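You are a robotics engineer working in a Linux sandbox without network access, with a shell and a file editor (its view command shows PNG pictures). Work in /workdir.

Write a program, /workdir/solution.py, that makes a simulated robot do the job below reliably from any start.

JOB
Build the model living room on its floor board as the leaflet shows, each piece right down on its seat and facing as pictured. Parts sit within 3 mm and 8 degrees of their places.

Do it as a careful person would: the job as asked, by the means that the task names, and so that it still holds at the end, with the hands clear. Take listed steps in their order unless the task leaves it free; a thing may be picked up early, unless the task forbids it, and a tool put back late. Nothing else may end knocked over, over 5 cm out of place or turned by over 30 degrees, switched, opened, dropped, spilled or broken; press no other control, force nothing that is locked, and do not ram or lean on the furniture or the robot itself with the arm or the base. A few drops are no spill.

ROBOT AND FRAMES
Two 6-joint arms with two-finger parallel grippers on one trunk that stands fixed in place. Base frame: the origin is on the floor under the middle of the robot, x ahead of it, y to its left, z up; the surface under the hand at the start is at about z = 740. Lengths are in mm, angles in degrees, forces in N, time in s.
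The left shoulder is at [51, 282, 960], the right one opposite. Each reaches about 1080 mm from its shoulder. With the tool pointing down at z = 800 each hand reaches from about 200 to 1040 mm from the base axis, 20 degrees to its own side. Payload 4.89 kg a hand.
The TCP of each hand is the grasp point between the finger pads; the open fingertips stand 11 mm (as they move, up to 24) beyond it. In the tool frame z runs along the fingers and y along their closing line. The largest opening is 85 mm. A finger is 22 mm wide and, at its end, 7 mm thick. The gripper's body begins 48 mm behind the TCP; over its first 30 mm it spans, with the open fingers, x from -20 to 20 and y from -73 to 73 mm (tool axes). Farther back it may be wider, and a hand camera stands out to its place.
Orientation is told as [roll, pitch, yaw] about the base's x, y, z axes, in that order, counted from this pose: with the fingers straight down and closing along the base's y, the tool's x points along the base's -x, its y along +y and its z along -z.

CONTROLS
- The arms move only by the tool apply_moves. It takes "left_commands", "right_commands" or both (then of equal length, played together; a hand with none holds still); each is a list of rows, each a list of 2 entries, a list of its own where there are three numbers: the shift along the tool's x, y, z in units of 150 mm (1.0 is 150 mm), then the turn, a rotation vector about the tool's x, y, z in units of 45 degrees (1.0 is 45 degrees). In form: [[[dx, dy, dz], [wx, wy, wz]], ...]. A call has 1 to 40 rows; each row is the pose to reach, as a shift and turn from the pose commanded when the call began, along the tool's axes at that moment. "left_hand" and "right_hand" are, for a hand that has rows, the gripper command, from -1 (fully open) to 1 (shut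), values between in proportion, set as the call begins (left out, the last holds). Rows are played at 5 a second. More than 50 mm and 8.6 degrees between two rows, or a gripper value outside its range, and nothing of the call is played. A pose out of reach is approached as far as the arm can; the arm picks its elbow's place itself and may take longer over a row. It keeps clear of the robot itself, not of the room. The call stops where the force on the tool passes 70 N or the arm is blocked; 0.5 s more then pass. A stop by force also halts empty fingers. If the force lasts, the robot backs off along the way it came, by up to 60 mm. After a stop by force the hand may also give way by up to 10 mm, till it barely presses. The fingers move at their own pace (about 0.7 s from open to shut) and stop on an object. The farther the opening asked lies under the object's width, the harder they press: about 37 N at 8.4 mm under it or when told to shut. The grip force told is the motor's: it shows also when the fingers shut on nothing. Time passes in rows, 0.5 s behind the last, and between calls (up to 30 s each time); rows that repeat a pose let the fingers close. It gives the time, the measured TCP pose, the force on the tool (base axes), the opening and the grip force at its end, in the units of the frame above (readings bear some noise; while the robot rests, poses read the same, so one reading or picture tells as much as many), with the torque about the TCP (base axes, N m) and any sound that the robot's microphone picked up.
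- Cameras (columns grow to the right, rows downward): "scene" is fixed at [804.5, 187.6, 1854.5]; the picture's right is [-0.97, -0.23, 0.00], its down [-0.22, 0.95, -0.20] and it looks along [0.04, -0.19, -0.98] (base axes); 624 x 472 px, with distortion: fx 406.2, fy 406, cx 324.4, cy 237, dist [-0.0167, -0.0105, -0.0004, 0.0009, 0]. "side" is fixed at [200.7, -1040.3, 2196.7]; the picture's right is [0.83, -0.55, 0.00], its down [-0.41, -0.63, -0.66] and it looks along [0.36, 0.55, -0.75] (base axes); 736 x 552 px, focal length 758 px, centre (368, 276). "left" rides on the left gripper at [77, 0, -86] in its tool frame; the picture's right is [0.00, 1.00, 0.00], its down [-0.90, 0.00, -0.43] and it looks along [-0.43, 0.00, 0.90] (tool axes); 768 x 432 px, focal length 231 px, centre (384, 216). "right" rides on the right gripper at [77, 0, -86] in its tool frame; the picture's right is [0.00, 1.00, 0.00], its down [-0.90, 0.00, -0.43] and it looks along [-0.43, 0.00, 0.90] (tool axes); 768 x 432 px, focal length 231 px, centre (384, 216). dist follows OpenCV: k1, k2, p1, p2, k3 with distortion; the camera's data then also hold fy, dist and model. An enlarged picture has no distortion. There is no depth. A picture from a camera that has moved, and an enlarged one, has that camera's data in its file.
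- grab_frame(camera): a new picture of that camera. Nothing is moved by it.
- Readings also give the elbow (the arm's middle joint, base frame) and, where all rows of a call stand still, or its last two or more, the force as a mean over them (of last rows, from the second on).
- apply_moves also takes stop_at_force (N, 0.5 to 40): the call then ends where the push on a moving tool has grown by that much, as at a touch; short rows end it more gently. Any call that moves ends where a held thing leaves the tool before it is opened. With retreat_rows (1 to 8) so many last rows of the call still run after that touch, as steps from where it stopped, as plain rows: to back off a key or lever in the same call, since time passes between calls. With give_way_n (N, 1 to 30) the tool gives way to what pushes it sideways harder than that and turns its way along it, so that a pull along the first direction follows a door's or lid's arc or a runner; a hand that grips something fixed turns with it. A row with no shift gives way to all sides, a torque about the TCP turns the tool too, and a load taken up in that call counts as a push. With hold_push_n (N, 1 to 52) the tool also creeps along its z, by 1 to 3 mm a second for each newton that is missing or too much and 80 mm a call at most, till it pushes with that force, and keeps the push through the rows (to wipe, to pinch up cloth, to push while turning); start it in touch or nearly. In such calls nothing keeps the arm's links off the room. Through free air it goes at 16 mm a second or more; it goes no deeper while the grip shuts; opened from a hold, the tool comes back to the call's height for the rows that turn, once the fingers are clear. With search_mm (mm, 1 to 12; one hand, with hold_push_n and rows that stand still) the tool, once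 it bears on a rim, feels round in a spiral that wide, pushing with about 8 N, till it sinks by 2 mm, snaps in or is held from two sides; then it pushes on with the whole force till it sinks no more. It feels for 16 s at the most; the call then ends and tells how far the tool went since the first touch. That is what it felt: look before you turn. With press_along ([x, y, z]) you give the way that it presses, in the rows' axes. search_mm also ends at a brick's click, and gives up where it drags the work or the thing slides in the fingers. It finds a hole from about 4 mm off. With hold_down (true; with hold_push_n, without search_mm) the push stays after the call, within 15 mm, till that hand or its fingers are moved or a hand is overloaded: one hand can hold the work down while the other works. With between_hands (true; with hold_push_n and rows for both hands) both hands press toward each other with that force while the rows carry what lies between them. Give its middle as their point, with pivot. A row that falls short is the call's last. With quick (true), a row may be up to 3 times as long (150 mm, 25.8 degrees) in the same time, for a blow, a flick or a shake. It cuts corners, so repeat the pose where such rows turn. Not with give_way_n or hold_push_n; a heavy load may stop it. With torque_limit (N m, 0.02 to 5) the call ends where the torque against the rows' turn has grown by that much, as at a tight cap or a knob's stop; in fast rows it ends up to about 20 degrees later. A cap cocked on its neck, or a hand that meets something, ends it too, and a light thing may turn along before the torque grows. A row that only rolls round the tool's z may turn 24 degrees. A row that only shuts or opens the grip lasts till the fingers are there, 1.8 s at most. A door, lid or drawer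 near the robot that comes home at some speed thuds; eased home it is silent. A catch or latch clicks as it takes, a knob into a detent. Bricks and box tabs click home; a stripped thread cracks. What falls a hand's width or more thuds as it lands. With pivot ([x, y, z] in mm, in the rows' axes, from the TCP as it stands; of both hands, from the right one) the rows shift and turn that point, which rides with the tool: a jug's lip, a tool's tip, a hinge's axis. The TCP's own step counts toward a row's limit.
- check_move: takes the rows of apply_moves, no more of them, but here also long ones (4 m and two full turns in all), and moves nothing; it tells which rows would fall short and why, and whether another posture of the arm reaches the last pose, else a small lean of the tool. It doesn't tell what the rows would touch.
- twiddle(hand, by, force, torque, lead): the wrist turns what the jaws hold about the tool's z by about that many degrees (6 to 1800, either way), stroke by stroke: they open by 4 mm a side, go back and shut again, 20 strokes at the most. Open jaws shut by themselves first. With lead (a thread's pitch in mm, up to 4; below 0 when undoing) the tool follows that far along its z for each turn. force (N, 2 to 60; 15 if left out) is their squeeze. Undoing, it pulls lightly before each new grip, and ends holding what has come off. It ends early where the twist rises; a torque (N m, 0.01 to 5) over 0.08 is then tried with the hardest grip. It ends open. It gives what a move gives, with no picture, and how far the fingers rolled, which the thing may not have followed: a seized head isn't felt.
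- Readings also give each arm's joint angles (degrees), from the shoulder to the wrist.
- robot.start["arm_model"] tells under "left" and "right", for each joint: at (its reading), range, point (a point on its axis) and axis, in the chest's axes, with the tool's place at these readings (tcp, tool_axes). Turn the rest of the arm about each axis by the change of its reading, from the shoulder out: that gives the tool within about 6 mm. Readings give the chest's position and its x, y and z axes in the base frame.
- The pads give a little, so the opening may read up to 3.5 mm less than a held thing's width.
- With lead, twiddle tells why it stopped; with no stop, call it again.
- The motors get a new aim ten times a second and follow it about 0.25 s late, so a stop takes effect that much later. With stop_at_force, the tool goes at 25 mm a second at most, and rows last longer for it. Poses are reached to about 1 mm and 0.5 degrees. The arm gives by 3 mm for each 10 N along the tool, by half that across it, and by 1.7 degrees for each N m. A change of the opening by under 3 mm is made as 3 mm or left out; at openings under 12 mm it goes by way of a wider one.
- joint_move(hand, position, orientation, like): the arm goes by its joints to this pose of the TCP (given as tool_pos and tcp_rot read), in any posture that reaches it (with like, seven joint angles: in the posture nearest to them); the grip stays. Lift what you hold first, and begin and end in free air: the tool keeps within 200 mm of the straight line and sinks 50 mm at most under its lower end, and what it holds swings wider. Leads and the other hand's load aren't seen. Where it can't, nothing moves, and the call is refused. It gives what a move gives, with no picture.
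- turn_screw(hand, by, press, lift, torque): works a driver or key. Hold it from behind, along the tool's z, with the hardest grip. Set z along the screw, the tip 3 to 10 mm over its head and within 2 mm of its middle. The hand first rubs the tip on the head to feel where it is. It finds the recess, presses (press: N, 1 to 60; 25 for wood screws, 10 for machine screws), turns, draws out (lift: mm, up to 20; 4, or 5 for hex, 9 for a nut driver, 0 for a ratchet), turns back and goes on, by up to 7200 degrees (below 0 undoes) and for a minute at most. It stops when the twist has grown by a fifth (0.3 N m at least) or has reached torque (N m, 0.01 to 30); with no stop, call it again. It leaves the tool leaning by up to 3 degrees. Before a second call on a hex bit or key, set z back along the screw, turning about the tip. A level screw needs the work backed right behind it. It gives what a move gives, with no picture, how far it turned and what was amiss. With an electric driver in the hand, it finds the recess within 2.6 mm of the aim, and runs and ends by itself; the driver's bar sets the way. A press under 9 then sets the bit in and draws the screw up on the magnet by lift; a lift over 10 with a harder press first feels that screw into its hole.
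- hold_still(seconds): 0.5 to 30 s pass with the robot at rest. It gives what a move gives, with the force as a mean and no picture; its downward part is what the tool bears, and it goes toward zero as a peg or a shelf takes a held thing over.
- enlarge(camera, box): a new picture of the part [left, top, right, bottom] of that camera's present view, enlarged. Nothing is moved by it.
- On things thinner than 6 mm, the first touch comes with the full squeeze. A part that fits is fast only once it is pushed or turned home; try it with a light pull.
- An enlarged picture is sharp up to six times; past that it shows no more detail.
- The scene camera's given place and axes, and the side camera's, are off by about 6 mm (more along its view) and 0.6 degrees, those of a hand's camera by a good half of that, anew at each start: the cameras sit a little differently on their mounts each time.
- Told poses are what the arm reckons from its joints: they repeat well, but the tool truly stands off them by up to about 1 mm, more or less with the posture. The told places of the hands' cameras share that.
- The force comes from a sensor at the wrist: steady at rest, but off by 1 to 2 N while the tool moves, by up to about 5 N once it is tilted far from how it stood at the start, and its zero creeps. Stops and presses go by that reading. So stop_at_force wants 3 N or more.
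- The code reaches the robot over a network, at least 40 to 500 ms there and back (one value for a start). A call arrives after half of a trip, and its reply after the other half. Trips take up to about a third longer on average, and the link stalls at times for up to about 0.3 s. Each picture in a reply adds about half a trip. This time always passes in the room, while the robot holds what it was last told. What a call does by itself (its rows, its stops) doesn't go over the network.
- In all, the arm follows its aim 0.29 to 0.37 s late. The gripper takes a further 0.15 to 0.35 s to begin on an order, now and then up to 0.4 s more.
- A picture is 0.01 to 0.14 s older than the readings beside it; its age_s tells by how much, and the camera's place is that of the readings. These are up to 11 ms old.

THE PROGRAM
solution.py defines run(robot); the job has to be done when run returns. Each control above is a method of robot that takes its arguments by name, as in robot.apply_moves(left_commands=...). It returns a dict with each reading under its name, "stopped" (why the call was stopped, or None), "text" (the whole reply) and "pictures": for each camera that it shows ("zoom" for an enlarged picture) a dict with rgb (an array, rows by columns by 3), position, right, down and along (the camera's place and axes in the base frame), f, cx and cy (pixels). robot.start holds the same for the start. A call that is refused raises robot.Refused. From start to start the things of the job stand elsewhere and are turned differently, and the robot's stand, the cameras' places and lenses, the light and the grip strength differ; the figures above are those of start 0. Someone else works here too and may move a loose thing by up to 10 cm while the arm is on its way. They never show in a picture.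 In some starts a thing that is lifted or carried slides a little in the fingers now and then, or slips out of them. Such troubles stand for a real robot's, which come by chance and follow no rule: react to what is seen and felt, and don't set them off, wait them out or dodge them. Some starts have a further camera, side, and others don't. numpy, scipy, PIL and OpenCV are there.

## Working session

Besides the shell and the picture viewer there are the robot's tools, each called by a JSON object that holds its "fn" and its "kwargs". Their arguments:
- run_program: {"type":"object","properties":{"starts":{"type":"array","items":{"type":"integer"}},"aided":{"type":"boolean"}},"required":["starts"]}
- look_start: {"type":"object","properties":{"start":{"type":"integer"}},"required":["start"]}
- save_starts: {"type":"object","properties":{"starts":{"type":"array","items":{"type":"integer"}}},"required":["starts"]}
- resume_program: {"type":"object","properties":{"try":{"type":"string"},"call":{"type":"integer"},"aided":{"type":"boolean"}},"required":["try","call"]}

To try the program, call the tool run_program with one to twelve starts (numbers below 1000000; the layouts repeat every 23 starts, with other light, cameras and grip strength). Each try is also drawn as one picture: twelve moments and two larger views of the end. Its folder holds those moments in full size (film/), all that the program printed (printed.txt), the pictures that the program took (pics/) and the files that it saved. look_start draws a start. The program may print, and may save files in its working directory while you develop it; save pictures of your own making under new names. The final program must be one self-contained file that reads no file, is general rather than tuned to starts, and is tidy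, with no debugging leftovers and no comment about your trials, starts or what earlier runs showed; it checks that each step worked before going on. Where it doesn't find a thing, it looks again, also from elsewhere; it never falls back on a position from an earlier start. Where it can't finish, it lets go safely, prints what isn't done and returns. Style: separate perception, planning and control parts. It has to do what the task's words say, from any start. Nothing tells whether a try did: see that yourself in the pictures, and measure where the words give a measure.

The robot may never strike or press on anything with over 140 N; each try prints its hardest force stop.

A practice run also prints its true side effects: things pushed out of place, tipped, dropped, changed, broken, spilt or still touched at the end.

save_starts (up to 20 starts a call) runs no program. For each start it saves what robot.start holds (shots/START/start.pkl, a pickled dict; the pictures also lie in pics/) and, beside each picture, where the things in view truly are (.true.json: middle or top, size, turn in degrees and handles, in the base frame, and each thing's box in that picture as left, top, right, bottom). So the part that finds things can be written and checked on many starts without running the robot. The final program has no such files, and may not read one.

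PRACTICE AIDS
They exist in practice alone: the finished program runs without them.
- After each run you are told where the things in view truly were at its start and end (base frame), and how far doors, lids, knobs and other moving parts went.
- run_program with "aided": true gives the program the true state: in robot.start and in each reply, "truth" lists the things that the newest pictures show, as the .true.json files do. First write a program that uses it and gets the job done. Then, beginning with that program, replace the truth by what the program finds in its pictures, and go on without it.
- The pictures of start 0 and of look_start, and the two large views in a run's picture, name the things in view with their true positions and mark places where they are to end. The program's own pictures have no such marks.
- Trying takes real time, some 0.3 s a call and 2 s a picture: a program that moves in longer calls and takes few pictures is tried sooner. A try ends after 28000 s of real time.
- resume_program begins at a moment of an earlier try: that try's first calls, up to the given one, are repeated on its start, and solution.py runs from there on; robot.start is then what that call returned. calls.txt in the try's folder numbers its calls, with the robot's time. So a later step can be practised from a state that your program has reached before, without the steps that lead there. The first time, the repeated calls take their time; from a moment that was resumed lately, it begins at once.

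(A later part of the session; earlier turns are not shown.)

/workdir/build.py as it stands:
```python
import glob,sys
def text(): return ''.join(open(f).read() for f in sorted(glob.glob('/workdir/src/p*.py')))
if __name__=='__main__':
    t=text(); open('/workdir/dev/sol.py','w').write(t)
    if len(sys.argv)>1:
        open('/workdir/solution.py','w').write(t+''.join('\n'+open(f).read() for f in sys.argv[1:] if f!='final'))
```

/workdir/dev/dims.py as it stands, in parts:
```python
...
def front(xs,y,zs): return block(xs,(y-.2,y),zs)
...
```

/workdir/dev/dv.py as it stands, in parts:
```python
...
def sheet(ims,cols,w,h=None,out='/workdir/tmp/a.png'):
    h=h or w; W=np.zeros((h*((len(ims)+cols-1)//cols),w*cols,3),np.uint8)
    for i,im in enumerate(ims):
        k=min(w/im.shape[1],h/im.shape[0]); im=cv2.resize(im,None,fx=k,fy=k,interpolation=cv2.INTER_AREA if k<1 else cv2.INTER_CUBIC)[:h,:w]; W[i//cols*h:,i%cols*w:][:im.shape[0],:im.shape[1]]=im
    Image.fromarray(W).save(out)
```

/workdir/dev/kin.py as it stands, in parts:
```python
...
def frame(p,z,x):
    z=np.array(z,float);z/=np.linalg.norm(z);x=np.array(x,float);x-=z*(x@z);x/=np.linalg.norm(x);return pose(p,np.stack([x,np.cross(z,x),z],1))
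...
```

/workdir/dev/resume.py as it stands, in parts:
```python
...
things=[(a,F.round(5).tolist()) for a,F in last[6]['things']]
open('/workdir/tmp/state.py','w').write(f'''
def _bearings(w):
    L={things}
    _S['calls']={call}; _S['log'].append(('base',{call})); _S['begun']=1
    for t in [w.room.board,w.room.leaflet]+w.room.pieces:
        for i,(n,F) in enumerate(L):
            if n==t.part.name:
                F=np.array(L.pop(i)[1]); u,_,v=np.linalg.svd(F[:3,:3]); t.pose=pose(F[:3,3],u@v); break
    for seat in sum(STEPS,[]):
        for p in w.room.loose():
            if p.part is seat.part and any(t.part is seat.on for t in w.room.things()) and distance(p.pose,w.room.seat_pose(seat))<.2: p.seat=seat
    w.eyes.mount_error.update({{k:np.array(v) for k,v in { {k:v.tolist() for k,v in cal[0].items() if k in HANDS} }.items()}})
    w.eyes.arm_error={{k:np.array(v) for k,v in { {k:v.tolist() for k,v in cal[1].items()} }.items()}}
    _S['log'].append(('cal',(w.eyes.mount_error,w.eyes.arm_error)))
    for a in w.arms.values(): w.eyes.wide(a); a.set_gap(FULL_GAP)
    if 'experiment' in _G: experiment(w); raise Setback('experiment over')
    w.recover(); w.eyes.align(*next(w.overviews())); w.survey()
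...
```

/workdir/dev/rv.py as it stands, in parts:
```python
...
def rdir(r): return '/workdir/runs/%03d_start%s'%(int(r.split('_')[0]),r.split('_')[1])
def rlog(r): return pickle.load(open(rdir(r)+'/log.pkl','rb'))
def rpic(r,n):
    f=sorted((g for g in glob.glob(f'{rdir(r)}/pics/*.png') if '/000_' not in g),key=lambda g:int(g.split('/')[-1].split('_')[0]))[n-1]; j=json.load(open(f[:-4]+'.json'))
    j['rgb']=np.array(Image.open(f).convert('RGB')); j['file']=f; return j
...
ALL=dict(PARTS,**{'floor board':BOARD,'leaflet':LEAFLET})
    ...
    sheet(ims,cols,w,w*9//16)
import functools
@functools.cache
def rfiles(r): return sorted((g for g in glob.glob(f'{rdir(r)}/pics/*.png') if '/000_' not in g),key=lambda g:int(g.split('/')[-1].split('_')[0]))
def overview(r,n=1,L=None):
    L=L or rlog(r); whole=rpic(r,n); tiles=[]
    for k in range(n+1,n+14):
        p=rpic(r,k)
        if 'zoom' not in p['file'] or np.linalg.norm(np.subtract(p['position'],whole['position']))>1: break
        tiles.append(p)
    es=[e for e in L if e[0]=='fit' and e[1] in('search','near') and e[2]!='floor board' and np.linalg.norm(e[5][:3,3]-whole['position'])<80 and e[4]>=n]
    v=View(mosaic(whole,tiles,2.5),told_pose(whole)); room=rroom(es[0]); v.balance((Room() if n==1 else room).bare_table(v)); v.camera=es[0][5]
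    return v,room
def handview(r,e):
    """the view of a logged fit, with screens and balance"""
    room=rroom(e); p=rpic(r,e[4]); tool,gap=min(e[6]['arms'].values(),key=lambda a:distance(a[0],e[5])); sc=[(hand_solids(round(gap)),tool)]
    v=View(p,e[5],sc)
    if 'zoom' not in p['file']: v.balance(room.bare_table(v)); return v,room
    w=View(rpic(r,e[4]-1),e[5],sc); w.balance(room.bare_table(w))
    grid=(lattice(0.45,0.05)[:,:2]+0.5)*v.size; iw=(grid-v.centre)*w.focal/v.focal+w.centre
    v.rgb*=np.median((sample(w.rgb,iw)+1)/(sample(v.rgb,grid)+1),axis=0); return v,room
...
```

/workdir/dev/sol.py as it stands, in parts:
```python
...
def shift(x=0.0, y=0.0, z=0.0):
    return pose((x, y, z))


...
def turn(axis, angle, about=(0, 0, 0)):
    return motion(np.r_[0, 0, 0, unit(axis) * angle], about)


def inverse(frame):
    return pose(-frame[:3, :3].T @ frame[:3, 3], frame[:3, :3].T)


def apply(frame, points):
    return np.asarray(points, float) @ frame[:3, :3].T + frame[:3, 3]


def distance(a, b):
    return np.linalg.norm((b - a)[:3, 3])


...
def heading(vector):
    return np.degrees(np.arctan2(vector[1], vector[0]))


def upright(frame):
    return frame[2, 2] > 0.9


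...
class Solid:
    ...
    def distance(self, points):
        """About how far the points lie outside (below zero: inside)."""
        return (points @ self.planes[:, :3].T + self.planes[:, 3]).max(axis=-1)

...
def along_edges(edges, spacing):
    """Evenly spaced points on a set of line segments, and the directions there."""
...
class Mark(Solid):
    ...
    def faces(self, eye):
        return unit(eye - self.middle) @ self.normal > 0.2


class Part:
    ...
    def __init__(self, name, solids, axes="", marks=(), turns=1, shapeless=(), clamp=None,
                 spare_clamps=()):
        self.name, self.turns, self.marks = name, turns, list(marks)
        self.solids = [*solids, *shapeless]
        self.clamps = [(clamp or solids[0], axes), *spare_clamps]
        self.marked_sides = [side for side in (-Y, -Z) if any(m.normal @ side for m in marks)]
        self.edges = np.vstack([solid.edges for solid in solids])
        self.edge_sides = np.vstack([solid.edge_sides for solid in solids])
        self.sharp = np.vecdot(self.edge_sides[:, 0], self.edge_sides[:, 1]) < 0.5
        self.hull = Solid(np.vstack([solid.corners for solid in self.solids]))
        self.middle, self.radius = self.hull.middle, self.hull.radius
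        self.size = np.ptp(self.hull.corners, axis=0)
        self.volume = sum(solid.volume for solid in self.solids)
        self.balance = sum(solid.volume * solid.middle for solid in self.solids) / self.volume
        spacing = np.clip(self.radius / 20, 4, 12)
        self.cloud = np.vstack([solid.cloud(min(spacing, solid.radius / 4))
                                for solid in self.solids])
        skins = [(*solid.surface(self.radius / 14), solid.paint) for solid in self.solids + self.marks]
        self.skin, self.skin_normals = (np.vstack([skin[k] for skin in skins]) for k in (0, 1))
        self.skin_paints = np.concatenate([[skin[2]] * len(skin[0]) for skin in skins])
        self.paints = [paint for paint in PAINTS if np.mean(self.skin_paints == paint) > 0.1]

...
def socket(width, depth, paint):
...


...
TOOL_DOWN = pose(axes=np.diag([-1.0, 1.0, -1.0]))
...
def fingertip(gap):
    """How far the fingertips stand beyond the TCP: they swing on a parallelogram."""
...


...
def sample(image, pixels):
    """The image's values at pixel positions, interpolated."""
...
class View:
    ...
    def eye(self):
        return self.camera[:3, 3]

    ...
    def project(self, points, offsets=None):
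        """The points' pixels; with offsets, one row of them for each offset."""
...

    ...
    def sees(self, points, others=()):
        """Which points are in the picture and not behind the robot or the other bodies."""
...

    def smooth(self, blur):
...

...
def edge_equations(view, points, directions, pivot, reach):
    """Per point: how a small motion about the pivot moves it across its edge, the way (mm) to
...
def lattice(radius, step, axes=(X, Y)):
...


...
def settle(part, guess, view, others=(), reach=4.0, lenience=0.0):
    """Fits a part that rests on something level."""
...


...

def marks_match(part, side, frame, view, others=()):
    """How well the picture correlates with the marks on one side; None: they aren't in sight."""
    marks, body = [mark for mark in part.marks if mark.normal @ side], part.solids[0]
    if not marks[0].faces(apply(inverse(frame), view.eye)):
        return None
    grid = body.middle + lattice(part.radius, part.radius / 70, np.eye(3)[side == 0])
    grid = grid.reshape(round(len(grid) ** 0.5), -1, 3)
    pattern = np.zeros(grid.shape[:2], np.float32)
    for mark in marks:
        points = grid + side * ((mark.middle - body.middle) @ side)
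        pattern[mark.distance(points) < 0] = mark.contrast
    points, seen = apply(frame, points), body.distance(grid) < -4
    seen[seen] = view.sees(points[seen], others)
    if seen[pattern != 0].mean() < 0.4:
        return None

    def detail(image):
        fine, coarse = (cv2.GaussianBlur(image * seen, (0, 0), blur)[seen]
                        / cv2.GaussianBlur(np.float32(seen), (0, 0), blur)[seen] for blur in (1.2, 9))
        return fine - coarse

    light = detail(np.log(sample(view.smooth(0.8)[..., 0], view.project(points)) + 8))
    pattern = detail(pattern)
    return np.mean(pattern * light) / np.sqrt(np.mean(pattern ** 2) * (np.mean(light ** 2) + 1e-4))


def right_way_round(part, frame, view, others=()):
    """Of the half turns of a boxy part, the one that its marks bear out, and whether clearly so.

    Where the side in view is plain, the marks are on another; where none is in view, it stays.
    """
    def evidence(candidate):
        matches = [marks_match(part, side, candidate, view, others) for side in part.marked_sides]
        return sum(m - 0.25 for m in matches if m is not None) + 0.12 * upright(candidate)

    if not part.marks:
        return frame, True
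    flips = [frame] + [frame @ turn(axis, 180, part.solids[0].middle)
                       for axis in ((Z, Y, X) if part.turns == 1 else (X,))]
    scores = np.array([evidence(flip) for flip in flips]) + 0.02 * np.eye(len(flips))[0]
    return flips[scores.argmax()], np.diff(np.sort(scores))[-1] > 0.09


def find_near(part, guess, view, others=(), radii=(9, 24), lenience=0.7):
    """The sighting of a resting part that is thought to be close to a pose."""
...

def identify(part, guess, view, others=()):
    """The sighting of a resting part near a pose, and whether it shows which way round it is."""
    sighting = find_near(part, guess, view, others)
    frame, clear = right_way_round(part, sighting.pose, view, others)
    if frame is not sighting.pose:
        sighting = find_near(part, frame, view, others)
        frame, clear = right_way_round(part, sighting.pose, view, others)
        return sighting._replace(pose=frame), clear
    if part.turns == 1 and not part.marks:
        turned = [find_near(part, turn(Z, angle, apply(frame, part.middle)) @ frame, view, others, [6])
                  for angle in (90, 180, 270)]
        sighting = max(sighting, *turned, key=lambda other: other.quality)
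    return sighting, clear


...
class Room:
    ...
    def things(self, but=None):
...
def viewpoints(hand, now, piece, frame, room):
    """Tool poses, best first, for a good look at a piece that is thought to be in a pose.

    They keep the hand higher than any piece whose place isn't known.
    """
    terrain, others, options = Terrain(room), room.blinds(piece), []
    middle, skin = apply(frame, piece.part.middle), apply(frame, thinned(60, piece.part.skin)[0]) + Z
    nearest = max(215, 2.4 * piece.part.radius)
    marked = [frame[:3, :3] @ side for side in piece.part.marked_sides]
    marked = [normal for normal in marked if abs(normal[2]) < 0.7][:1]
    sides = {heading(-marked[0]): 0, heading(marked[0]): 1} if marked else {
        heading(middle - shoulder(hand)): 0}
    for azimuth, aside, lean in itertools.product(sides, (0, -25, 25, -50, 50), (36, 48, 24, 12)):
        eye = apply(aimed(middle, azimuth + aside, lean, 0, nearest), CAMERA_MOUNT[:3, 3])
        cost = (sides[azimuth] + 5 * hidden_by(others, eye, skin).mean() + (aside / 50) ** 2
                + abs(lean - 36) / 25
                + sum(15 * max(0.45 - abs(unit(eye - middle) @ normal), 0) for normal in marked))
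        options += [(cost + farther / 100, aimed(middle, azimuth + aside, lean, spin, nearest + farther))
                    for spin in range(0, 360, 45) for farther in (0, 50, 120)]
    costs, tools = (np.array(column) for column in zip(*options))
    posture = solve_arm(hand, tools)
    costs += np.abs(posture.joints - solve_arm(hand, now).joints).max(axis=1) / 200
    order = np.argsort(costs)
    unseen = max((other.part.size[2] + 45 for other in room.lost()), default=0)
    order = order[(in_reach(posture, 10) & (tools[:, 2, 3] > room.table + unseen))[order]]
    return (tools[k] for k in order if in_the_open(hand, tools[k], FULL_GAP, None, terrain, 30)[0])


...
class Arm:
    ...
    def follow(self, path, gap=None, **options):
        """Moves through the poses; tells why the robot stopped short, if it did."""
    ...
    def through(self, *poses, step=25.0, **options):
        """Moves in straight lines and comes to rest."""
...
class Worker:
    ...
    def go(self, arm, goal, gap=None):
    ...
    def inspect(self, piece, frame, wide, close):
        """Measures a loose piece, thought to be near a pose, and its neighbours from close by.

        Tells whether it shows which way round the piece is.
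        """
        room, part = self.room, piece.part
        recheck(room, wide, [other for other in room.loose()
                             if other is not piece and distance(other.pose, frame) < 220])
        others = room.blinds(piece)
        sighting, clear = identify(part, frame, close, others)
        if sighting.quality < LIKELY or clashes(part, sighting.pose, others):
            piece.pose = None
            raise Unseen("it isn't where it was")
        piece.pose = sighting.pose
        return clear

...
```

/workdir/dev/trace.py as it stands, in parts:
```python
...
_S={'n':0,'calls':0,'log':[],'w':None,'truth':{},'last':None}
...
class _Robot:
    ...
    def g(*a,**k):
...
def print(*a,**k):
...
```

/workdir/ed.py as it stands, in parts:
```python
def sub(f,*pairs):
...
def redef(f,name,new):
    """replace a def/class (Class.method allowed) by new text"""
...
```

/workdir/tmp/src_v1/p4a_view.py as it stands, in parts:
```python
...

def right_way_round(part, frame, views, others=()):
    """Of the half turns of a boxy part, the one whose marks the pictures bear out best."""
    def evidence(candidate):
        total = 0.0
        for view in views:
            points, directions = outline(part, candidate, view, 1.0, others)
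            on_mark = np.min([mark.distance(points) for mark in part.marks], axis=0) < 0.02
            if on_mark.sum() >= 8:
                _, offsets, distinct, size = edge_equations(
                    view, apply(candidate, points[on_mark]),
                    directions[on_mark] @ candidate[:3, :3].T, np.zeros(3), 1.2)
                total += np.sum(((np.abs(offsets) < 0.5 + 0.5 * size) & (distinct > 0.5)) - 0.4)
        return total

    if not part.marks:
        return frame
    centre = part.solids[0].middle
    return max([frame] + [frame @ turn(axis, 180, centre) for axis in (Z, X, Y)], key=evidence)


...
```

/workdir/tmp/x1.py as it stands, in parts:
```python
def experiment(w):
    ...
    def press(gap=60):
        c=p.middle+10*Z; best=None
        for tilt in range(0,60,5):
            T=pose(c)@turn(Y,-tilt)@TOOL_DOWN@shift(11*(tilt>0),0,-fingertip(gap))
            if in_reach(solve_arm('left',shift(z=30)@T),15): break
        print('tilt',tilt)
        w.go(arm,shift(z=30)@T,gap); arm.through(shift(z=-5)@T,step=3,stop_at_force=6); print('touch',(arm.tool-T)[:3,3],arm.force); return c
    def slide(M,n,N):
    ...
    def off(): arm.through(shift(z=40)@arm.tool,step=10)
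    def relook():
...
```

{"fn": "resume_program", "kwargs": {"try": "012_start47", "call": 458}}

```text
start 47: the program ran to its end; ended at 979 s after 23 calls; force stops 0; side effects: none; picture: runs/013_start47/film.png
truly, at the start (base frame, mm): model window wall middle [1043.0, 231.0, 797.0], turned -87.0 degrees; model fireplace wall middle [1069.0, -388.0, 797.0], turned -70.0 degrees; model sofa base middle [724.0, 249.0, 759.0], turned -92.0 degrees; model sofa arm middle [852.0, 387.0, 753.0], turned -83.0 degrees; model seat cushion middle [855.0, 183.0, 746.0], turned -115.0 degrees; model sofa arm middle [942.0, 331.0, 753.0], turned -86.0 degrees; model seat cushion middle [925.0, 239.0, 746.0], turned -90.0 degrees; model sofa back middle [986.0, 221.0, 761.0], turned -102.0 degrees; model coffee table middle [660.0, -230.0, 760.0], turned -56.0 degrees; model sideboard middle [976.0, -342.0, 775.0], turned -72.0 degrees; model armchair middle [664.0, -361.0, 766.0], turned -94.0 degrees; model trunk middle [898.0, -525.0, 755.0], turned -97.0 degrees; model pouffe middle [772.0, -342.0, 755.0], turned -78.0 degrees; model side table middle [798.0, -418.0, 762.0], turned -80.0 degrees; model tree middle [964.0, -481.0, 772.0], turned -93.0 degrees; model lamp stand middle [881.0, -311.0, 788.0], turned -87.0 degrees
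truly, at the end (base frame, mm): model window wall middle [1004.0, 331.0, 750.0], turned -88.0 degrees; model fireplace wall middle [977.0, -183.0, 817.0], turned -90.0 degrees; model sofa base middle [895.0, -30.0, 774.0], turned -90.0 degrees; model sofa arm middle [895.0, 39.0, 801.0], turned -90.0 degrees; model seat cushion middle [888.0, -60.0, 794.0], turned -90.0 degrees; model sofa arm middle [895.0, -99.0, 801.0], turned -90.0 degrees; model seat cushion middle [887.0, 1.0, 794.0], turned -91.0 degrees; model sofa back middle [916.0, -30.0, 809.0], turned -90.0 degrees; model coffee table middle [797.0, -30.0, 775.0], turned -90.0 degrees; model sideboard middle [805.0, -232.0, 795.0], turned 180.0 degrees; model armchair middle [830.0, -150.0, 786.0], turned 180.0 degrees; model trunk middle [757.0, -140.0, 775.0], turned -90.0 degrees; model pouffe middle [795.0, 70.0, 775.0], turned -78.0 degrees; model side table middle [910.0, -147.0, 782.0], turned -79.0 degrees; model tree middle [920.0, -225.0, 792.0], turned -93.0 degrees; model lamp stand middle [920.0, 78.0, 808.0], turned -89.0 degrees
WALL [1084.7  272.1  750.0] 92.20385232632745 [-0.0 -1.0  0.0]
tilt 30
touch [-0.2  0.2 10.3] [-1.1 -1.1  1.9]
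slide None [ 2.7 -3.6  9.7] [1046.8  292.0  781.1] 60.9
slide None [ 2.4 -3.8  8.9] [986.8 331.3 781.1] 60.9
expected [1004.7  332.1  750.0] 92.20385232632745
WALL [1005.7  330.9  750.0] 92.17969229729262 [-0.0 -1.0  0.0]
tilt 10
touch [0.2 0.1 3.5] [ 0.3 -0.1  2.1]
slide None [ 1.1  1.6 10.5] [993.6 327.2 779.8] 61.2
expected [1005.7  330.9  750.0] 112.17969229729262
Traceback (most recent call last):
  File "solution.py", line 2383, in relook
    try: look()
         ~~~~^^
  File "solution.py", line 2367, in look
    w.inspect(p,p.pose,*w.look_at(p,p.pose)); print('WALL',p.middle,heading(p.pose[:3,0]),p.pose[2,:3])
    ~~~~~~~~~^^^^^^^^^^^^^^^^^^^^^^^^^^^^^^^
  File "solution.py", line 2018, in inspect
    raise Unseen("it isn't where it was")
<run_path>.Unseen: it isn't where it was

During handling of the above exception, another exception occurred:

Traceback (most recent call last):
  File "solution.py", line 2336, in run
    try: _run(_Robot(robot))
         ~~~~^^^^^^^^^^^^^^^
  File "solution.py", line 2257, in run
    worker.get_bearings()
    ~~~~~~~~~~~~~~~~~~~^^
  File "solution.py", line 2360, in _bearings
    if 'experiment' in _G: experiment(w); raise Setback('experiment over')
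                           ~~~~~~~~~~^^^
  File "solution.py", line 2386, in experiment
    c=press(); slide(((0,0,0,0,0,20),c),10,10); off(); relook()
                                                       ~~~~~~^^
  File "solution.py", line 2384, in relook
    except Unseen: w.survey(); look()
                   ~~~~~~~~^^
  File "solution.py", line 1969, in survey
    view = next(self.overviews())[1]
           ~~~~^^^^^^^^^^^^^^^^^^
StopIteration

end calls 481 pics 8 t 978.2 real 35 cpu 4
```

```bash
cd /workdir; python3 - <<'EOF'
import sys; sys.path.insert(0,'/workdir')
from ed import *
sub('/workdir/dev/resume.py',"    w.eyes.mount_error.update(","""    w.eyes.lenses={{}}
    for c in ('scene','side','left','right'):
        with contextlib.suppress(w.eyes.robot.Refused): w.eyes.lenses[c]=w.eyes.robot.grab_frame(camera=c)['pictures'][c]; w.eyes.mount_error[c]=np.eye(4)
    w.eyes.mount_error.update(""")
sub('/workdir/tmp/x1.py','shift(11*','shift(-11*',"""    c=press(); slide(((0,0,0,0,0,20),c),10,10); off(); relook()
    c=press(); slide(((-120,0,0,0,0,-30),c),20,10); off(); relook()
    c=press(85); slide(((0,0,0,0,0,20),c),10,15); off(); relook()
""","""    c=press(85); slide(((-120,0,0,0,0,-24),c),20,10); off(); relook()
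    c=press(85); slide(((-100,0,0,0,0,-40),c),20,10); off(); relook()
    c=press(85); slide(((0,0,0,0,0,20),c),10,15); print('torque',_S['last']['left_wrist_torque']); off(); relook()
    T=shift(600,100,740)@TOOL_DOWN@shift(z=-fingertip(0)); w.go(arm,shift(z=30)@T,0.1); arm.through(shift(z=-5)@T,step=3,stop_at_force=6)
    print(arm.follow([arm.tool]*3+[shift(y=3*k)@arm.tool for k in range(10)],hold_push_n=10),arm.force)
    off()
""")
EOF
cd dev; python3 resume.py 12_47 458 tmp/x1.py
```

```text
(no output)
```

{"fn": "resume_program", "kwargs": {"try": "012_start47", "call": 458}}

```text
start 47: the program ran to its end; ended at 1126 s after 69 calls; force stops 0; side effects: none; picture: runs/014_start47/film.png
truly, at the start (base frame, mm): model window wall middle [1043.0, 231.0, 797.0], turned -87.0 degrees; model fireplace wall middle [1069.0, -388.0, 797.0], turned -70.0 degrees; model sofa base middle [724.0, 249.0, 759.0], turned -92.0 degrees; model sofa arm middle [852.0, 387.0, 753.0], turned -83.0 degrees; model seat cushion middle [855.0, 183.0, 746.0], turned -115.0 degrees; model sofa arm middle [942.0, 331.0, 753.0], turned -86.0 degrees; model seat cushion middle [925.0, 239.0, 746.0], turned -90.0 degrees; model sofa back middle [986.0, 221.0, 761.0], turned -102.0 degrees; model coffee table middle [660.0, -230.0, 760.0], turned -56.0 degrees; model sideboard middle [976.0, -342.0, 775.0], turned -72.0 degrees; model armchair middle [664.0, -361.0, 766.0], turned -94.0 degrees; model trunk middle [898.0, -525.0, 755.0], turned -97.0 degrees; model pouffe middle [772.0, -342.0, 755.0], turned -78.0 degrees; model side table middle [798.0, -418.0, 762.0], turned -80.0 degrees; model tree middle [964.0, -481.0, 772.0], turned -93.0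 degrees; model lamp stand middle [881.0, -311.0, 788.0], turned -87.0 degrees
truly, at the end (base frame, mm): model window wall middle [791.0, 332.0, 750.0], turned -149.0 degrees; model fireplace wall middle [977.0, -183.0, 817.0], turned -90.0 degrees; model sofa base middle [895.0, -30.0, 774.0], turned -90.0 degrees; model sofa arm middle [895.0, 39.0, 801.0], turned -90.0 degrees; model seat cushion middle [888.0, -60.0, 794.0], turned -90.0 degrees; model sofa arm middle [895.0, -99.0, 801.0], turned -90.0 degrees; model seat cushion middle [887.0, 1.0, 794.0], turned -91.0 degrees; model sofa back middle [916.0, -30.0, 809.0], turned -90.0 degrees; model coffee table middle [797.0, -30.0, 775.0], turned -90.0 degrees; model sideboard middle [805.0, -232.0, 795.0], turned 180.0 degrees; model armchair middle [830.0, -150.0, 786.0], turned 180.0 degrees; model trunk middle [757.0, -140.0, 775.0], turned -90.0 degrees; model pouffe middle [795.0, 70.0, 775.0], turned -78.0 degrees; model side table middle [910.0, -147.0, 782.0], turned -79.0 degrees; model tree middle [920.0, -225.0, 792.0], turned -93.0 degrees; model lamp stand middle [920.0, 78.0, 808.0], turned -89.0 degrees
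WALL [1084.8  272.3  750.0] 92.21950295876654 [-0.0 -1.0  0.0]
tilt 40
touch [-0.2  0.3 -0.5] [-1.9 -1.9  2.4]
slide None [ 0.7 -3.6 10.2] [1062.3  292.1  780.8] 60.9
slide None [ 2.1 -4.5  9.5] [1002.3  331.3  780.9] 60.9
expected [1004.8  332.3  750.0] 92.21950295876654
WALL [1005.2  331.2  750.0] 92.14054215990811 [-0.0 -1.0  0.0]
tilt 15
touch [ 0.7  0.0 -0.5] [ 0.4 -0.8  1.5]
slide None [ 4.4 -2.0  9.8] [895.5 327.5 772.7] 85.8
expected [885.2 331.2 750.0] 68.14054215990811
WALL [887.7 331.7 750.0] 68.03761725702151 [-0.0 -1.0  0.0]
tilt 0
touch [ 0.6 -0.5 -0.2] [ 0.8 -0.6  1.1]
slide None [ 2.9 -1.2 10.8] [790.2 331.5 770.4] 86.1
expected [787.7 331.7 750.0] 28.03761725702151
WALL [791.5 332.6 750.0] -149.33507078091725 [ 0.0 -1.0 -0.0]
tilt 0
touch [0.1 0.0 0.1] [ 0.8 -0.4  2.1]
slide None [ 0.2  0.9 15.2] [792.9 332.9 768.2] 87.8
torque [0.03, 0.33, -0.37]
expected [791.5 332.6 750.0] -129.33507078091722
WALL [791.2 332.3 750.2] -149.3314575743728 [ 0.0 -1.0  0.0]
None [ 0.4 -6.3  8.3]
Giving up: experiment over
Not in place: pouffe, sofa arm, side table, lamp stand, sideboard, tree, window wall, lamp shade.
end calls 527 pics 34 t 1126.2 real 249 cpu 125
```

```bash
cd /workdir/dev; grep -v "^slide\|^touch\|^tilt" ../runs/014_start47/trace.txt | cut -c1-140 | head -50; ls ../runs/014_start47/pics | grep png | head -8
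```

```text
   near p8 window wall q0.76 sh1.00 [ 0.7 -0.2 -0.0]
   near p8 window wall q0.64 sh1.00 [-0.0  0.0  0.0]
WALL [1084.8  272.3  750.0] 92.21950295876654 [-0.0 -1.0  0.0]
expected [1004.8  332.3  750.0] 92.21950295876654
   near p10 window wall q0.64 sh1.00 [ 0.4 -1.2 -0.1]
WALL [1005.2  331.2  750.0] 92.14054215990811 [-0.0 -1.0  0.0]
expected [885.2 331.2 750.0] 68.14054215990811
   near p12 window wall q0.64 sh1.00 [ 2.5  0.4 -0.1]
WALL [887.7 331.7 750.0] 68.03761725702151 [-0.0 -1.0  0.0]
expected [787.7 331.7 750.0] 28.03761725702151
   near p14 window wall q0.63 sh1.00 [6.1 2.2 2.6]
   near p14 window wall q0.72 sh1.00 [-0.0 -0.0 -0.0]
WALL [791.5 332.6 750.0] -149.33507078091725 [ 0.0 -1.0 -0.0]
torque [0.03, 0.33, -0.37]
   stop: stopped in row 4 (left hand): the held thing left the tool; the commanded pose is now the measured one
expected [791.5 332.6 750.0] -129.33507078091722
   near p16 window wall q0.23 sh1.00 [10.2  0.7 -8.9]
   near p16 window wall q0.33 sh0.99 [-12.7   3.8  -8.5]
   search p26 window wall x1 q0.31 [748.2  -1.5 759.8] [0.0 0.0 1.0] q0.31 [748.2  -1.5 759.8] [0.0 0.0 1.0]
   near p27 lamp stand q0.47 sh0.83 [1.2 0.4 0.3]
   near p28 window wall q0.30 sh1.00 [ -0.0 -16.8   0.7]
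   near p29 pouffe q0.58 sh1.00 [ 0.4  0.2 -0.0]
   near p29 lamp stand q0.49 sh0.83 [ 1.9  0.6 -1.4]
   near p30 window wall q0.28 sh1.00 [ -0.8 -20.9   1.1]
   search p26 window wall x3 q0.47 [767.7 394.8 750.2] [0.0 1.0 0.0] q0.45 [826.1 296.2 750.2] [ 0.0 -1.0  0.0]
   near p32 window wall q0.75 sh1.00 [ -5.9 -13.1  -0.1]
   near p32 window wall q0.64 sh1.00 [-0.0  0.1  0.0]
   near p34 window wall q0.62 sh1.00 [ 0.4 -0.2  0.1]
   near p34 window wall q0.71 sh1.00 [-0.0 -0.0  0.0]
WALL [791.2 332.3 750.2] -149.3314575743728 [ 0.0 -1.0  0.0]
None [ 0.4 -6.3  8.3]
Giving up: experiment over
Not in place: pouffe, sofa arm, side table, lamp stand, sideboard, tree, window wall, lamp shade.
end calls 527 pics 34 t 1126.2 real 249 cpu 125
506_zoom.png
507_scene.png
508_side.png
509_left.png
510_right.png
511_left.png
513_right.png
517_left.png
```

```bash
cd /workdir/dev; ls ../runs/014_start47/pics | grep png | tr '\n' ' '; python3 - <<'EOF'
from rv import *
fs=rfiles('14_47'); 
sheet([np.array(Image.open(fs[k]).convert('RGB')) for k in (8,14,32,34)],2,640,360)
EOF
```

```text
506_zoom.png 507_scene.png 508_side.png 509_left.png 510_right.png 511_left.png 513_right.png 517_left.png 518_zoom.png 525_left.png 526_zoom.png 533_left.png 534_zoom.png 540_left.png 541_zoom.png 547_left.png 548_zoom.png 550_scene.png 551_zoom.png 552_zoom.png 553_zoom.png 554_zoom.png 555_zoom.png 556_zoom.png 557_zoom.png 558_zoom.png 559_zoom.png 561_right.png 562_zoom.png 564_right.png 565_zoom.png 569_left.png 570_zoom.png 572_left.png 573_zoom.png 
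```

View /workdir/tmp/a.png

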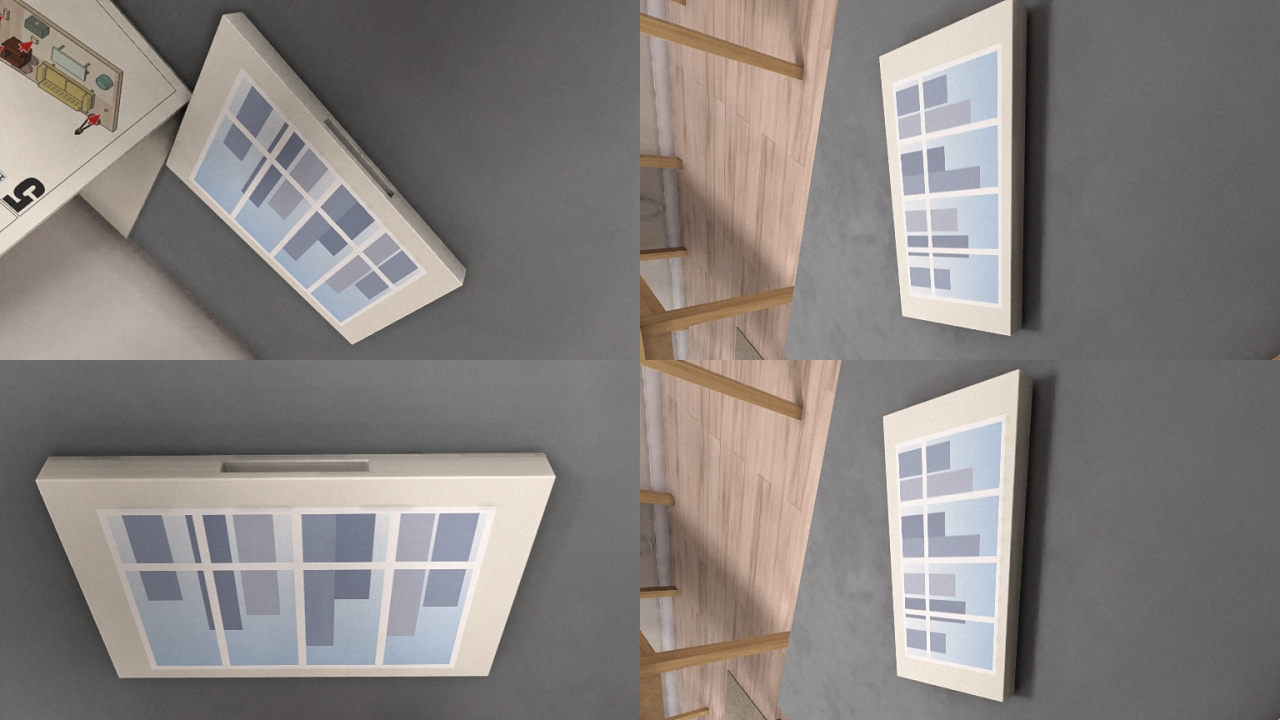

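```bash
cd /workdir; cat > tmp/e1.py <<'EOF'
from ed import *
redef('p4a','marks_match','''
def front_match(part, frame, view, others=()):
    """How well the picture correlates with the marks on the front; None: they aren't in sight."""
    if not (part.front and part.front[0].faces(apply(inverse(frame), view.eye))):
        return None
    body = part.solids[0]
    grid = body.middle + lattice(part.radius, part.radius / 70, (X, Z))
    grid = grid.reshape(round(len(grid) ** 0.5), -1, 3)
    pattern = np.zeros(grid.shape[:2], np.float32)
    for mark in part.front:
        points = grid + Y * (mark.middle - body.middle)
        pattern[mark.distance(points) < 0] = mark.contrast
    points, seen = apply(frame, points), body.distance(grid) < -4
    seen[seen] = view.sees(points[seen], others)
    if seen[pattern != 0].mean() < 0.4:
        return None

    def detail(image):
        fine, coarse = (cv2.GaussianBlur(image * seen, (0, 0), blur)[seen]
                        / cv2.GaussianBlur(np.float32(seen), (0, 0), blur)[seen]
                        for blur in (1.2, 9))
        return fine - coarse

    light = detail(np.log(sample(view.smooth(0.8)[..., 0], view.project(points)) + 8))
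    pattern = detail(pattern)
    return np.mean(pattern * light) / np.sqrt(np.mean(pattern ** 2) * (np.mean(light ** 2) + 1e-4))


def socket_match(part, frame, view, others=()):
    """How much of the socket's rim lies on edges; None: it isn't in sight."""
    if not (part.socket and part.socket.faces(apply(inverse(frame), view.eye))):
        return None
    points, directions = along_edges(part.socket.border, 0.8)
    points, directions = apply(frame, points), directions @ frame[:3, :3].T
    seen = view.sees(points, others)
    if seen.mean() < 0.5:
        return None
    offsets, distinct = edge_equations(view, points[seen], directions[seen], points[0], 1.6)[1:3]
    return np.mean(distinct * (np.abs(offsets) < 1.6))
''')
redef('p4a','right_way_round','''
def right_way_round(part, frame, views, others=()):
    """Of the poses in which a part's outline is much the same, the sighting that the views bear
    out best, and whether they do so clearly."""
    def sighting(candidate):
        if not part.marks:
            return find_near(part, candidate, views[0], others, [6])
        return settle(part, candidate, views[0], others, 1.5, 0.7)

    def evidence(candidate):
        matches = [match(part, candidate, view, others)
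                   for match in (front_match, socket_match) for view in views]
        return sum(m - 0.27 for m in matches if m is not None) + 0.12 * upright(candidate)

    sightings = [sighting(frame @ twin) for twin in part.twins]
    scores = np.array([found.quality + evidence(found.pose) for found in sightings])
    lead = scores.max() - np.delete(scores, scores.argmax()).max(initial=-1)
    return sightings[scores.argmax()], lead > 0.09 or not part.front
''')
redef('p4a','identify','')
sub('p6','''        sighting, clear = identify(part, frame, close, others)
''','''        frame = find_near(part, frame, close, others).pose
        sighting, clear = right_way_round(part, frame, [close], others)
''')
sub('p2','''        self.marked_sides = [side for side in (-Y, -Z) if any(m.normal @ side for m in marks)]
''','''        self.front = [mark for mark in marks if mark.normal @ Y < 0]
        self.socket = next((mark for mark in marks if mark.normal @ Z < 0), None)
''','''        self.volume = sum(''','''        self.twins = [np.eye(4)]
        if marks:
            self.twins += [turn(axis, 180, solids[0].middle) for axis in (X, Y, Z)[:3 if turns == 1 else 1]]
        elif turns == 1:
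            self.twins += [turn(Z, angle, self.middle) for angle in (90, 180, 270)]
        self.volume = sum(''')
sub('p5','''    marked = [frame[:3, :3] @ side for side in piece.part.marked_sides]
    marked = [normal for normal in marked if abs(normal[2]) < 0.7][:1]
''','''    marked = [-frame[:3, k] for k, marks in ((1, piece.part.front), (2, piece.part.socket))
              if marks and abs(frame[2, k]) < 0.7][:1]
''')
EOF
PYTHONPATH=. python3 tmp/e1.py && python3 build.py; cd dev; python3 - <<'EOF'
s=open('rv.py').read()
s=s.replace("""    f=sorted((g for g in glob.glob(f'{rdir(r)}/pics/*.png') if '/000_' not in g),key=lambda g:int(g.split('/')[-1].split('_')[0]))[n-1]; j=""","""    f=rfiles(r)[n-1]; j=""")
a=s.index('import functools\n@functools.cache'); b=s.index('def overview')
s=s[:a]+s[b:]
s=s.replace('def rpic(','''@functools.cache
def rfiles(r):
    base=next((e[1] for e in rlog(r)[:3] if e[0]=='base'),0); num=lambda g:int(g.split('/')[-1].split('_')[0])
    return sorted((g for g in glob.glob(f'{rdir(r)}/pics/*.png') if num(g)>base),key=num)
def rpic(''',1)
open('rv.py','w').write(s)
EOF
cat > mk.py <<'EOF'
from rv import *
import collections
S=collections.defaultdict(list)
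for r in sys.argv[1:]:
    L=rlog(r); last=None
    for e in L:
        if e[0]!='fit': continue
        first=last!=('near',e[2]) or r=='14_47'; last=(e[1],e[2])
        if e[1]!='near' or not first or e[5][2,3]>1500: continue
        part=ALL[e[2]]
        if len(part.twins)<2 or 'zoom' not in rfiles(r)[e[4]-1]: continue
        v,room=handview(r,e); F=e[3]; o=[(t.part.solids,shift(z=-1.5)@t.pose) for t in room.things() if not(t.part is part and distance(t.pose,F)<150)]
        if settle(part,F,v,o,2,.7).quality<.55: continue
        R,clear=right_way_round(part,F,[v],o); F=R.pose
        if not upright(F): print('LYING',r,e[4],e[2],F[2,:3],heading(F[:3,0]),R.quality,clear,[[m and round(float(m),2) for m in (front_match(part,F@t,v,o),socket_match(part,F@t,v,o))] for t in part.twins]); continue
        if (F[0,1]<0 and part.turns==1) or not clear: print('ODD',r,e[4],e[2],heading(F[:3,0]),clear)
        for k,t in enumerate(part.twins):
            if not part.marks: S[part.name,k>0,'q'].append(find_near(part,F@t,v,o,[6]).quality-(k>0)*R.quality)
            for f in (front_match,socket_match):
                m=f(part,F@t,v,o)
                if m is not None: S[part.name,k>0,f.__name__[:5]].append(m)
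for k,x in sorted(S.items()): print(*k,len(x),np.round(np.percentile(x,[0,50,100]),2))
EOF
python3 mk.py 14_47 12_27 12_31 12_35 12_49 12_67 12_47 11_44
```

```text
ODD 12_27 116 sofa back -91.93639074500803 False
ODD 12_27 118 window wall -89.63228509312493 False
ODD 12_27 123 sofa back -92.01549057770272 False
ODD 12_27 217 window wall -90.39763892076196 False
ODD 12_31 116 sofa back 95.78906890964812 False
ODD 12_31 186 window wall -111.97709613145818 False
ODD 12_35 18 window wall -65.10889676877657 False
ODD 12_35 110 trunk 64.15190825173417 False
LYING 12_35 128 sofa back [-0. -0. -1.] -108.69798020541909 0.8231690526008606 False [[None, 0.66], [0.44, None], [None, None], [0.18, 0.66]]
LYING 12_35 165 sideboard [ 0.  1. -0.] -92.6836356079997 0.9489494342684247 True [[None, None], [0.02, 0.04], [None, 0.04], [0.02, None]]
LYING 12_35 185 sideboard [ 0.  1. -0.] -92.66702413693433 0.9512524814286492 True [[None, None], [-0.02, 0.06], [None, 0.06], [-0.01, None]]
LYING 12_35 406 sideboard [-0. -1. -0.] -32.70781195701963 0.9006104795120802 True [[0.97, None], [None, None], [0.0, None], [None, None]]
ODD 12_35 424 window wall -65.07311027800469 False
ODD 12_35 448 window wall -65.4871240328886 False
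LYING 12_35 469 sideboard [-0. -1. -0.] -32.65648004077404 0.9237930852742422 True [[0.97, 0.89], [None, None], [0.0, None], [None, 0.89]]
LYING 12_35 476 sideboard [1. 0. 0.] -178.47840799930833 0.9165571816922435 True [[0.97, None], [None, None], [0.01, None], [None, None]]
ODD 12_49 18 window wall -95.64614526797193 False
LYING 12_49 118 sofa back [ 0. -0. -1.] -105.436710333658 0.8325863756515361 True [[None, 0.68], [0.44, None], [None, None], [0.19, 0.67]]
ODD 12_49 147 sideboard 179.83684922267332 True
LYING 12_49 184 armchair [-0.  1. -0.] 123.94770796457571 0.9747978448867798 True [[None, None], [None, None], [None, None], [None, None]]
ODD 12_67 18 window wall -85.18312989289853 False
ODD 12_67 113 sofa back 103.26677808730861 False
ODD 12_67 140 sideboard 179.8147727555405 True
ODD 12_67 183 window wall -85.1991622834933 False
ODD 12_67 189 window wall -90.09711427112686 False
LYING 12_47 81 sofa arm [ 0. -0. -1.] 93.75467695021187 0.7668266196210846 True [[None, 0.61], [None, None]]
LYING 12_47 121 sofa back [ 0. -0. -1.] -102.07996562876238 0.8235708872477214 True [[None, 0.73], [0.41, None], [None, None], [0.18, 0.73]]
ODD 12_47 123 window wall -87.21533441714593 False
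LYING 12_47 139 window wall [ 0. -1.  0.] -87.74005384584058 0.7330701599202085 True [[0.5, 0.76], [None, None], [0.48, None], [None, 0.76]]
LYING 12_47 141 sofa back [ 0. -0. -1.] -101.965279349673 0.8144478025259795 False [[None, 0.66], [0.44, None], [None, None], [0.17, 0.65]]
ODD 12_47 148 sofa back -90.09957135702123 False
LYING 12_47 213 window wall [ 0. -1.  0.] -87.74701629261456 0.7484633887143146 True [[0.5, 0.87], [None, None], [0.48, None], [None, 0.87]]
LYING 12_47 234 window wall [ 0. -1.  0.] -87.72113791865097 0.7469031140050059 True [[0.5, 0.88], [None, None], [0.48, None], [None, 0.88]]
ODD 11_44 107 sofa back 103.26707422821153 False
ODD 11_44 134 sideboard 179.90897022019672 True
ODD 11_44 175 window wall -85.19908430374731 False
LYING 11_44 203 fireplace wall [-0.    1.    0.08] -90.25389777357975 0.9552813508456811 True [[None, None], [-0.04, 0.18], [None, 0.18], [0.08, None]]
LYING 11_44 227 fireplace wall [-0.    1.    0.08] -90.25703705913426 0.9633349601487468 True [[None, None], [-0.04, 0.24], [None, 0.24], [0.09, None]]
LYING 11_44 251 fireplace wall [-0.    1.    0.08] -90.26302920782507 0.9591405432027086 True [[None, None], [-0.04, 0.25], [None, 0.25], [0.11, None]]
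LYING 11_44 275 fireplace wall [-0.    1.    0.08] -90.27283903088842 0.9577224433870244 True [[None, None], [-0.05, 0.21], [None, 0.21], [0.06, None]]
LYING 11_44 299 fireplace wall [-0.    1.    0.08] -90.27437950625433 0.9686949136561918 True [[None, None], [-0.04, 0.2], [None, 0.2], [0.09, None]]
LYING 11_44 333 fireplace wall [-0.    1.    0.08] -90.2623809035208 0.9519473108133875 True [[None, None], [-0.06, 0.22], [None, 0.22], [0.07, None]]
LYING 11_44 357 fireplace wall [-0.    1.    0.08] -90.24286425473007 0.9419563282701305 True [[None, None], [-0.04, 0.22], [None, 0.22], [0.07, None]]
LYING 11_44 381 fireplace wall [-0.    1.    0.08] -90.25751960182035 0.9745421947393202 True [[None, None], [-0.06, 0.23], [None, 0.23], [0.07, None]]
LYING 11_44 405 fireplace wall [-0.    1.    0.08] -90.27819484810875 0.9597164179597582 True [[None, None], [-0.05, 0.22], [None, 0.22], [0.08, None]]
LYING 11_44 429 fireplace wall [-0.    1.    0.08] -90.27361290455275 0.963689793321423 True [[None, None], [-0.04, 0.22], [None, 0.22], [0.08, None]]
LYING 11_44 453 fireplace wall [-0.    1.    0.08] -90.25953904334688 0.9741882466732111 True [[None, None], [-0.04, 0.22], [None, 0.22], [0.09, None]]
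armchair False q 9 [0.78 0.84 0.86]
armchair True q 27 [-0.28 -0.21 -0.08]
fireplace wall False front 15 [0.95 0.96 0.96]
fireplace wall True front 15 [0.28 0.29 0.3 ]
fireplace wall True socke 30 [0.04 0.14 0.39]
lamp shade True socke 7 [0.03 0.09 0.23]
pouffe True socke 14 [0.1  0.12 0.24]
seat cushion True socke 21 [0.07 0.12 0.23]
sideboard False front 10 [0.95 0.96 0.97]
sideboard True front 12 [0.   0.   0.02]
sideboard True socke 22 [0.02 0.07 0.29]
sofa arm True socke 13 [0.31 0.5  0.57]
sofa back False front 3 [0.42 0.43 0.44]
sofa back True front 9 [0.18 0.21 0.49]
sofa back True socke 12 [0.58 0.59 0.65]
sofa base False q 7 [0.89 0.92 0.94]
sofa base True q 21 [-0.87 -0.78 -0.29]
trunk False front 6 [0.94 0.96 0.96]
trunk True front 6 [0.4  0.41 0.43]
trunk True socke 14 [0.02 0.06 0.2 ]
window wall False front 16 [0.4  0.45 0.46]
window wall True front 16 [0.34 0.38 0.39]
window wall True socke 32 [0.04 0.06 0.21]
```

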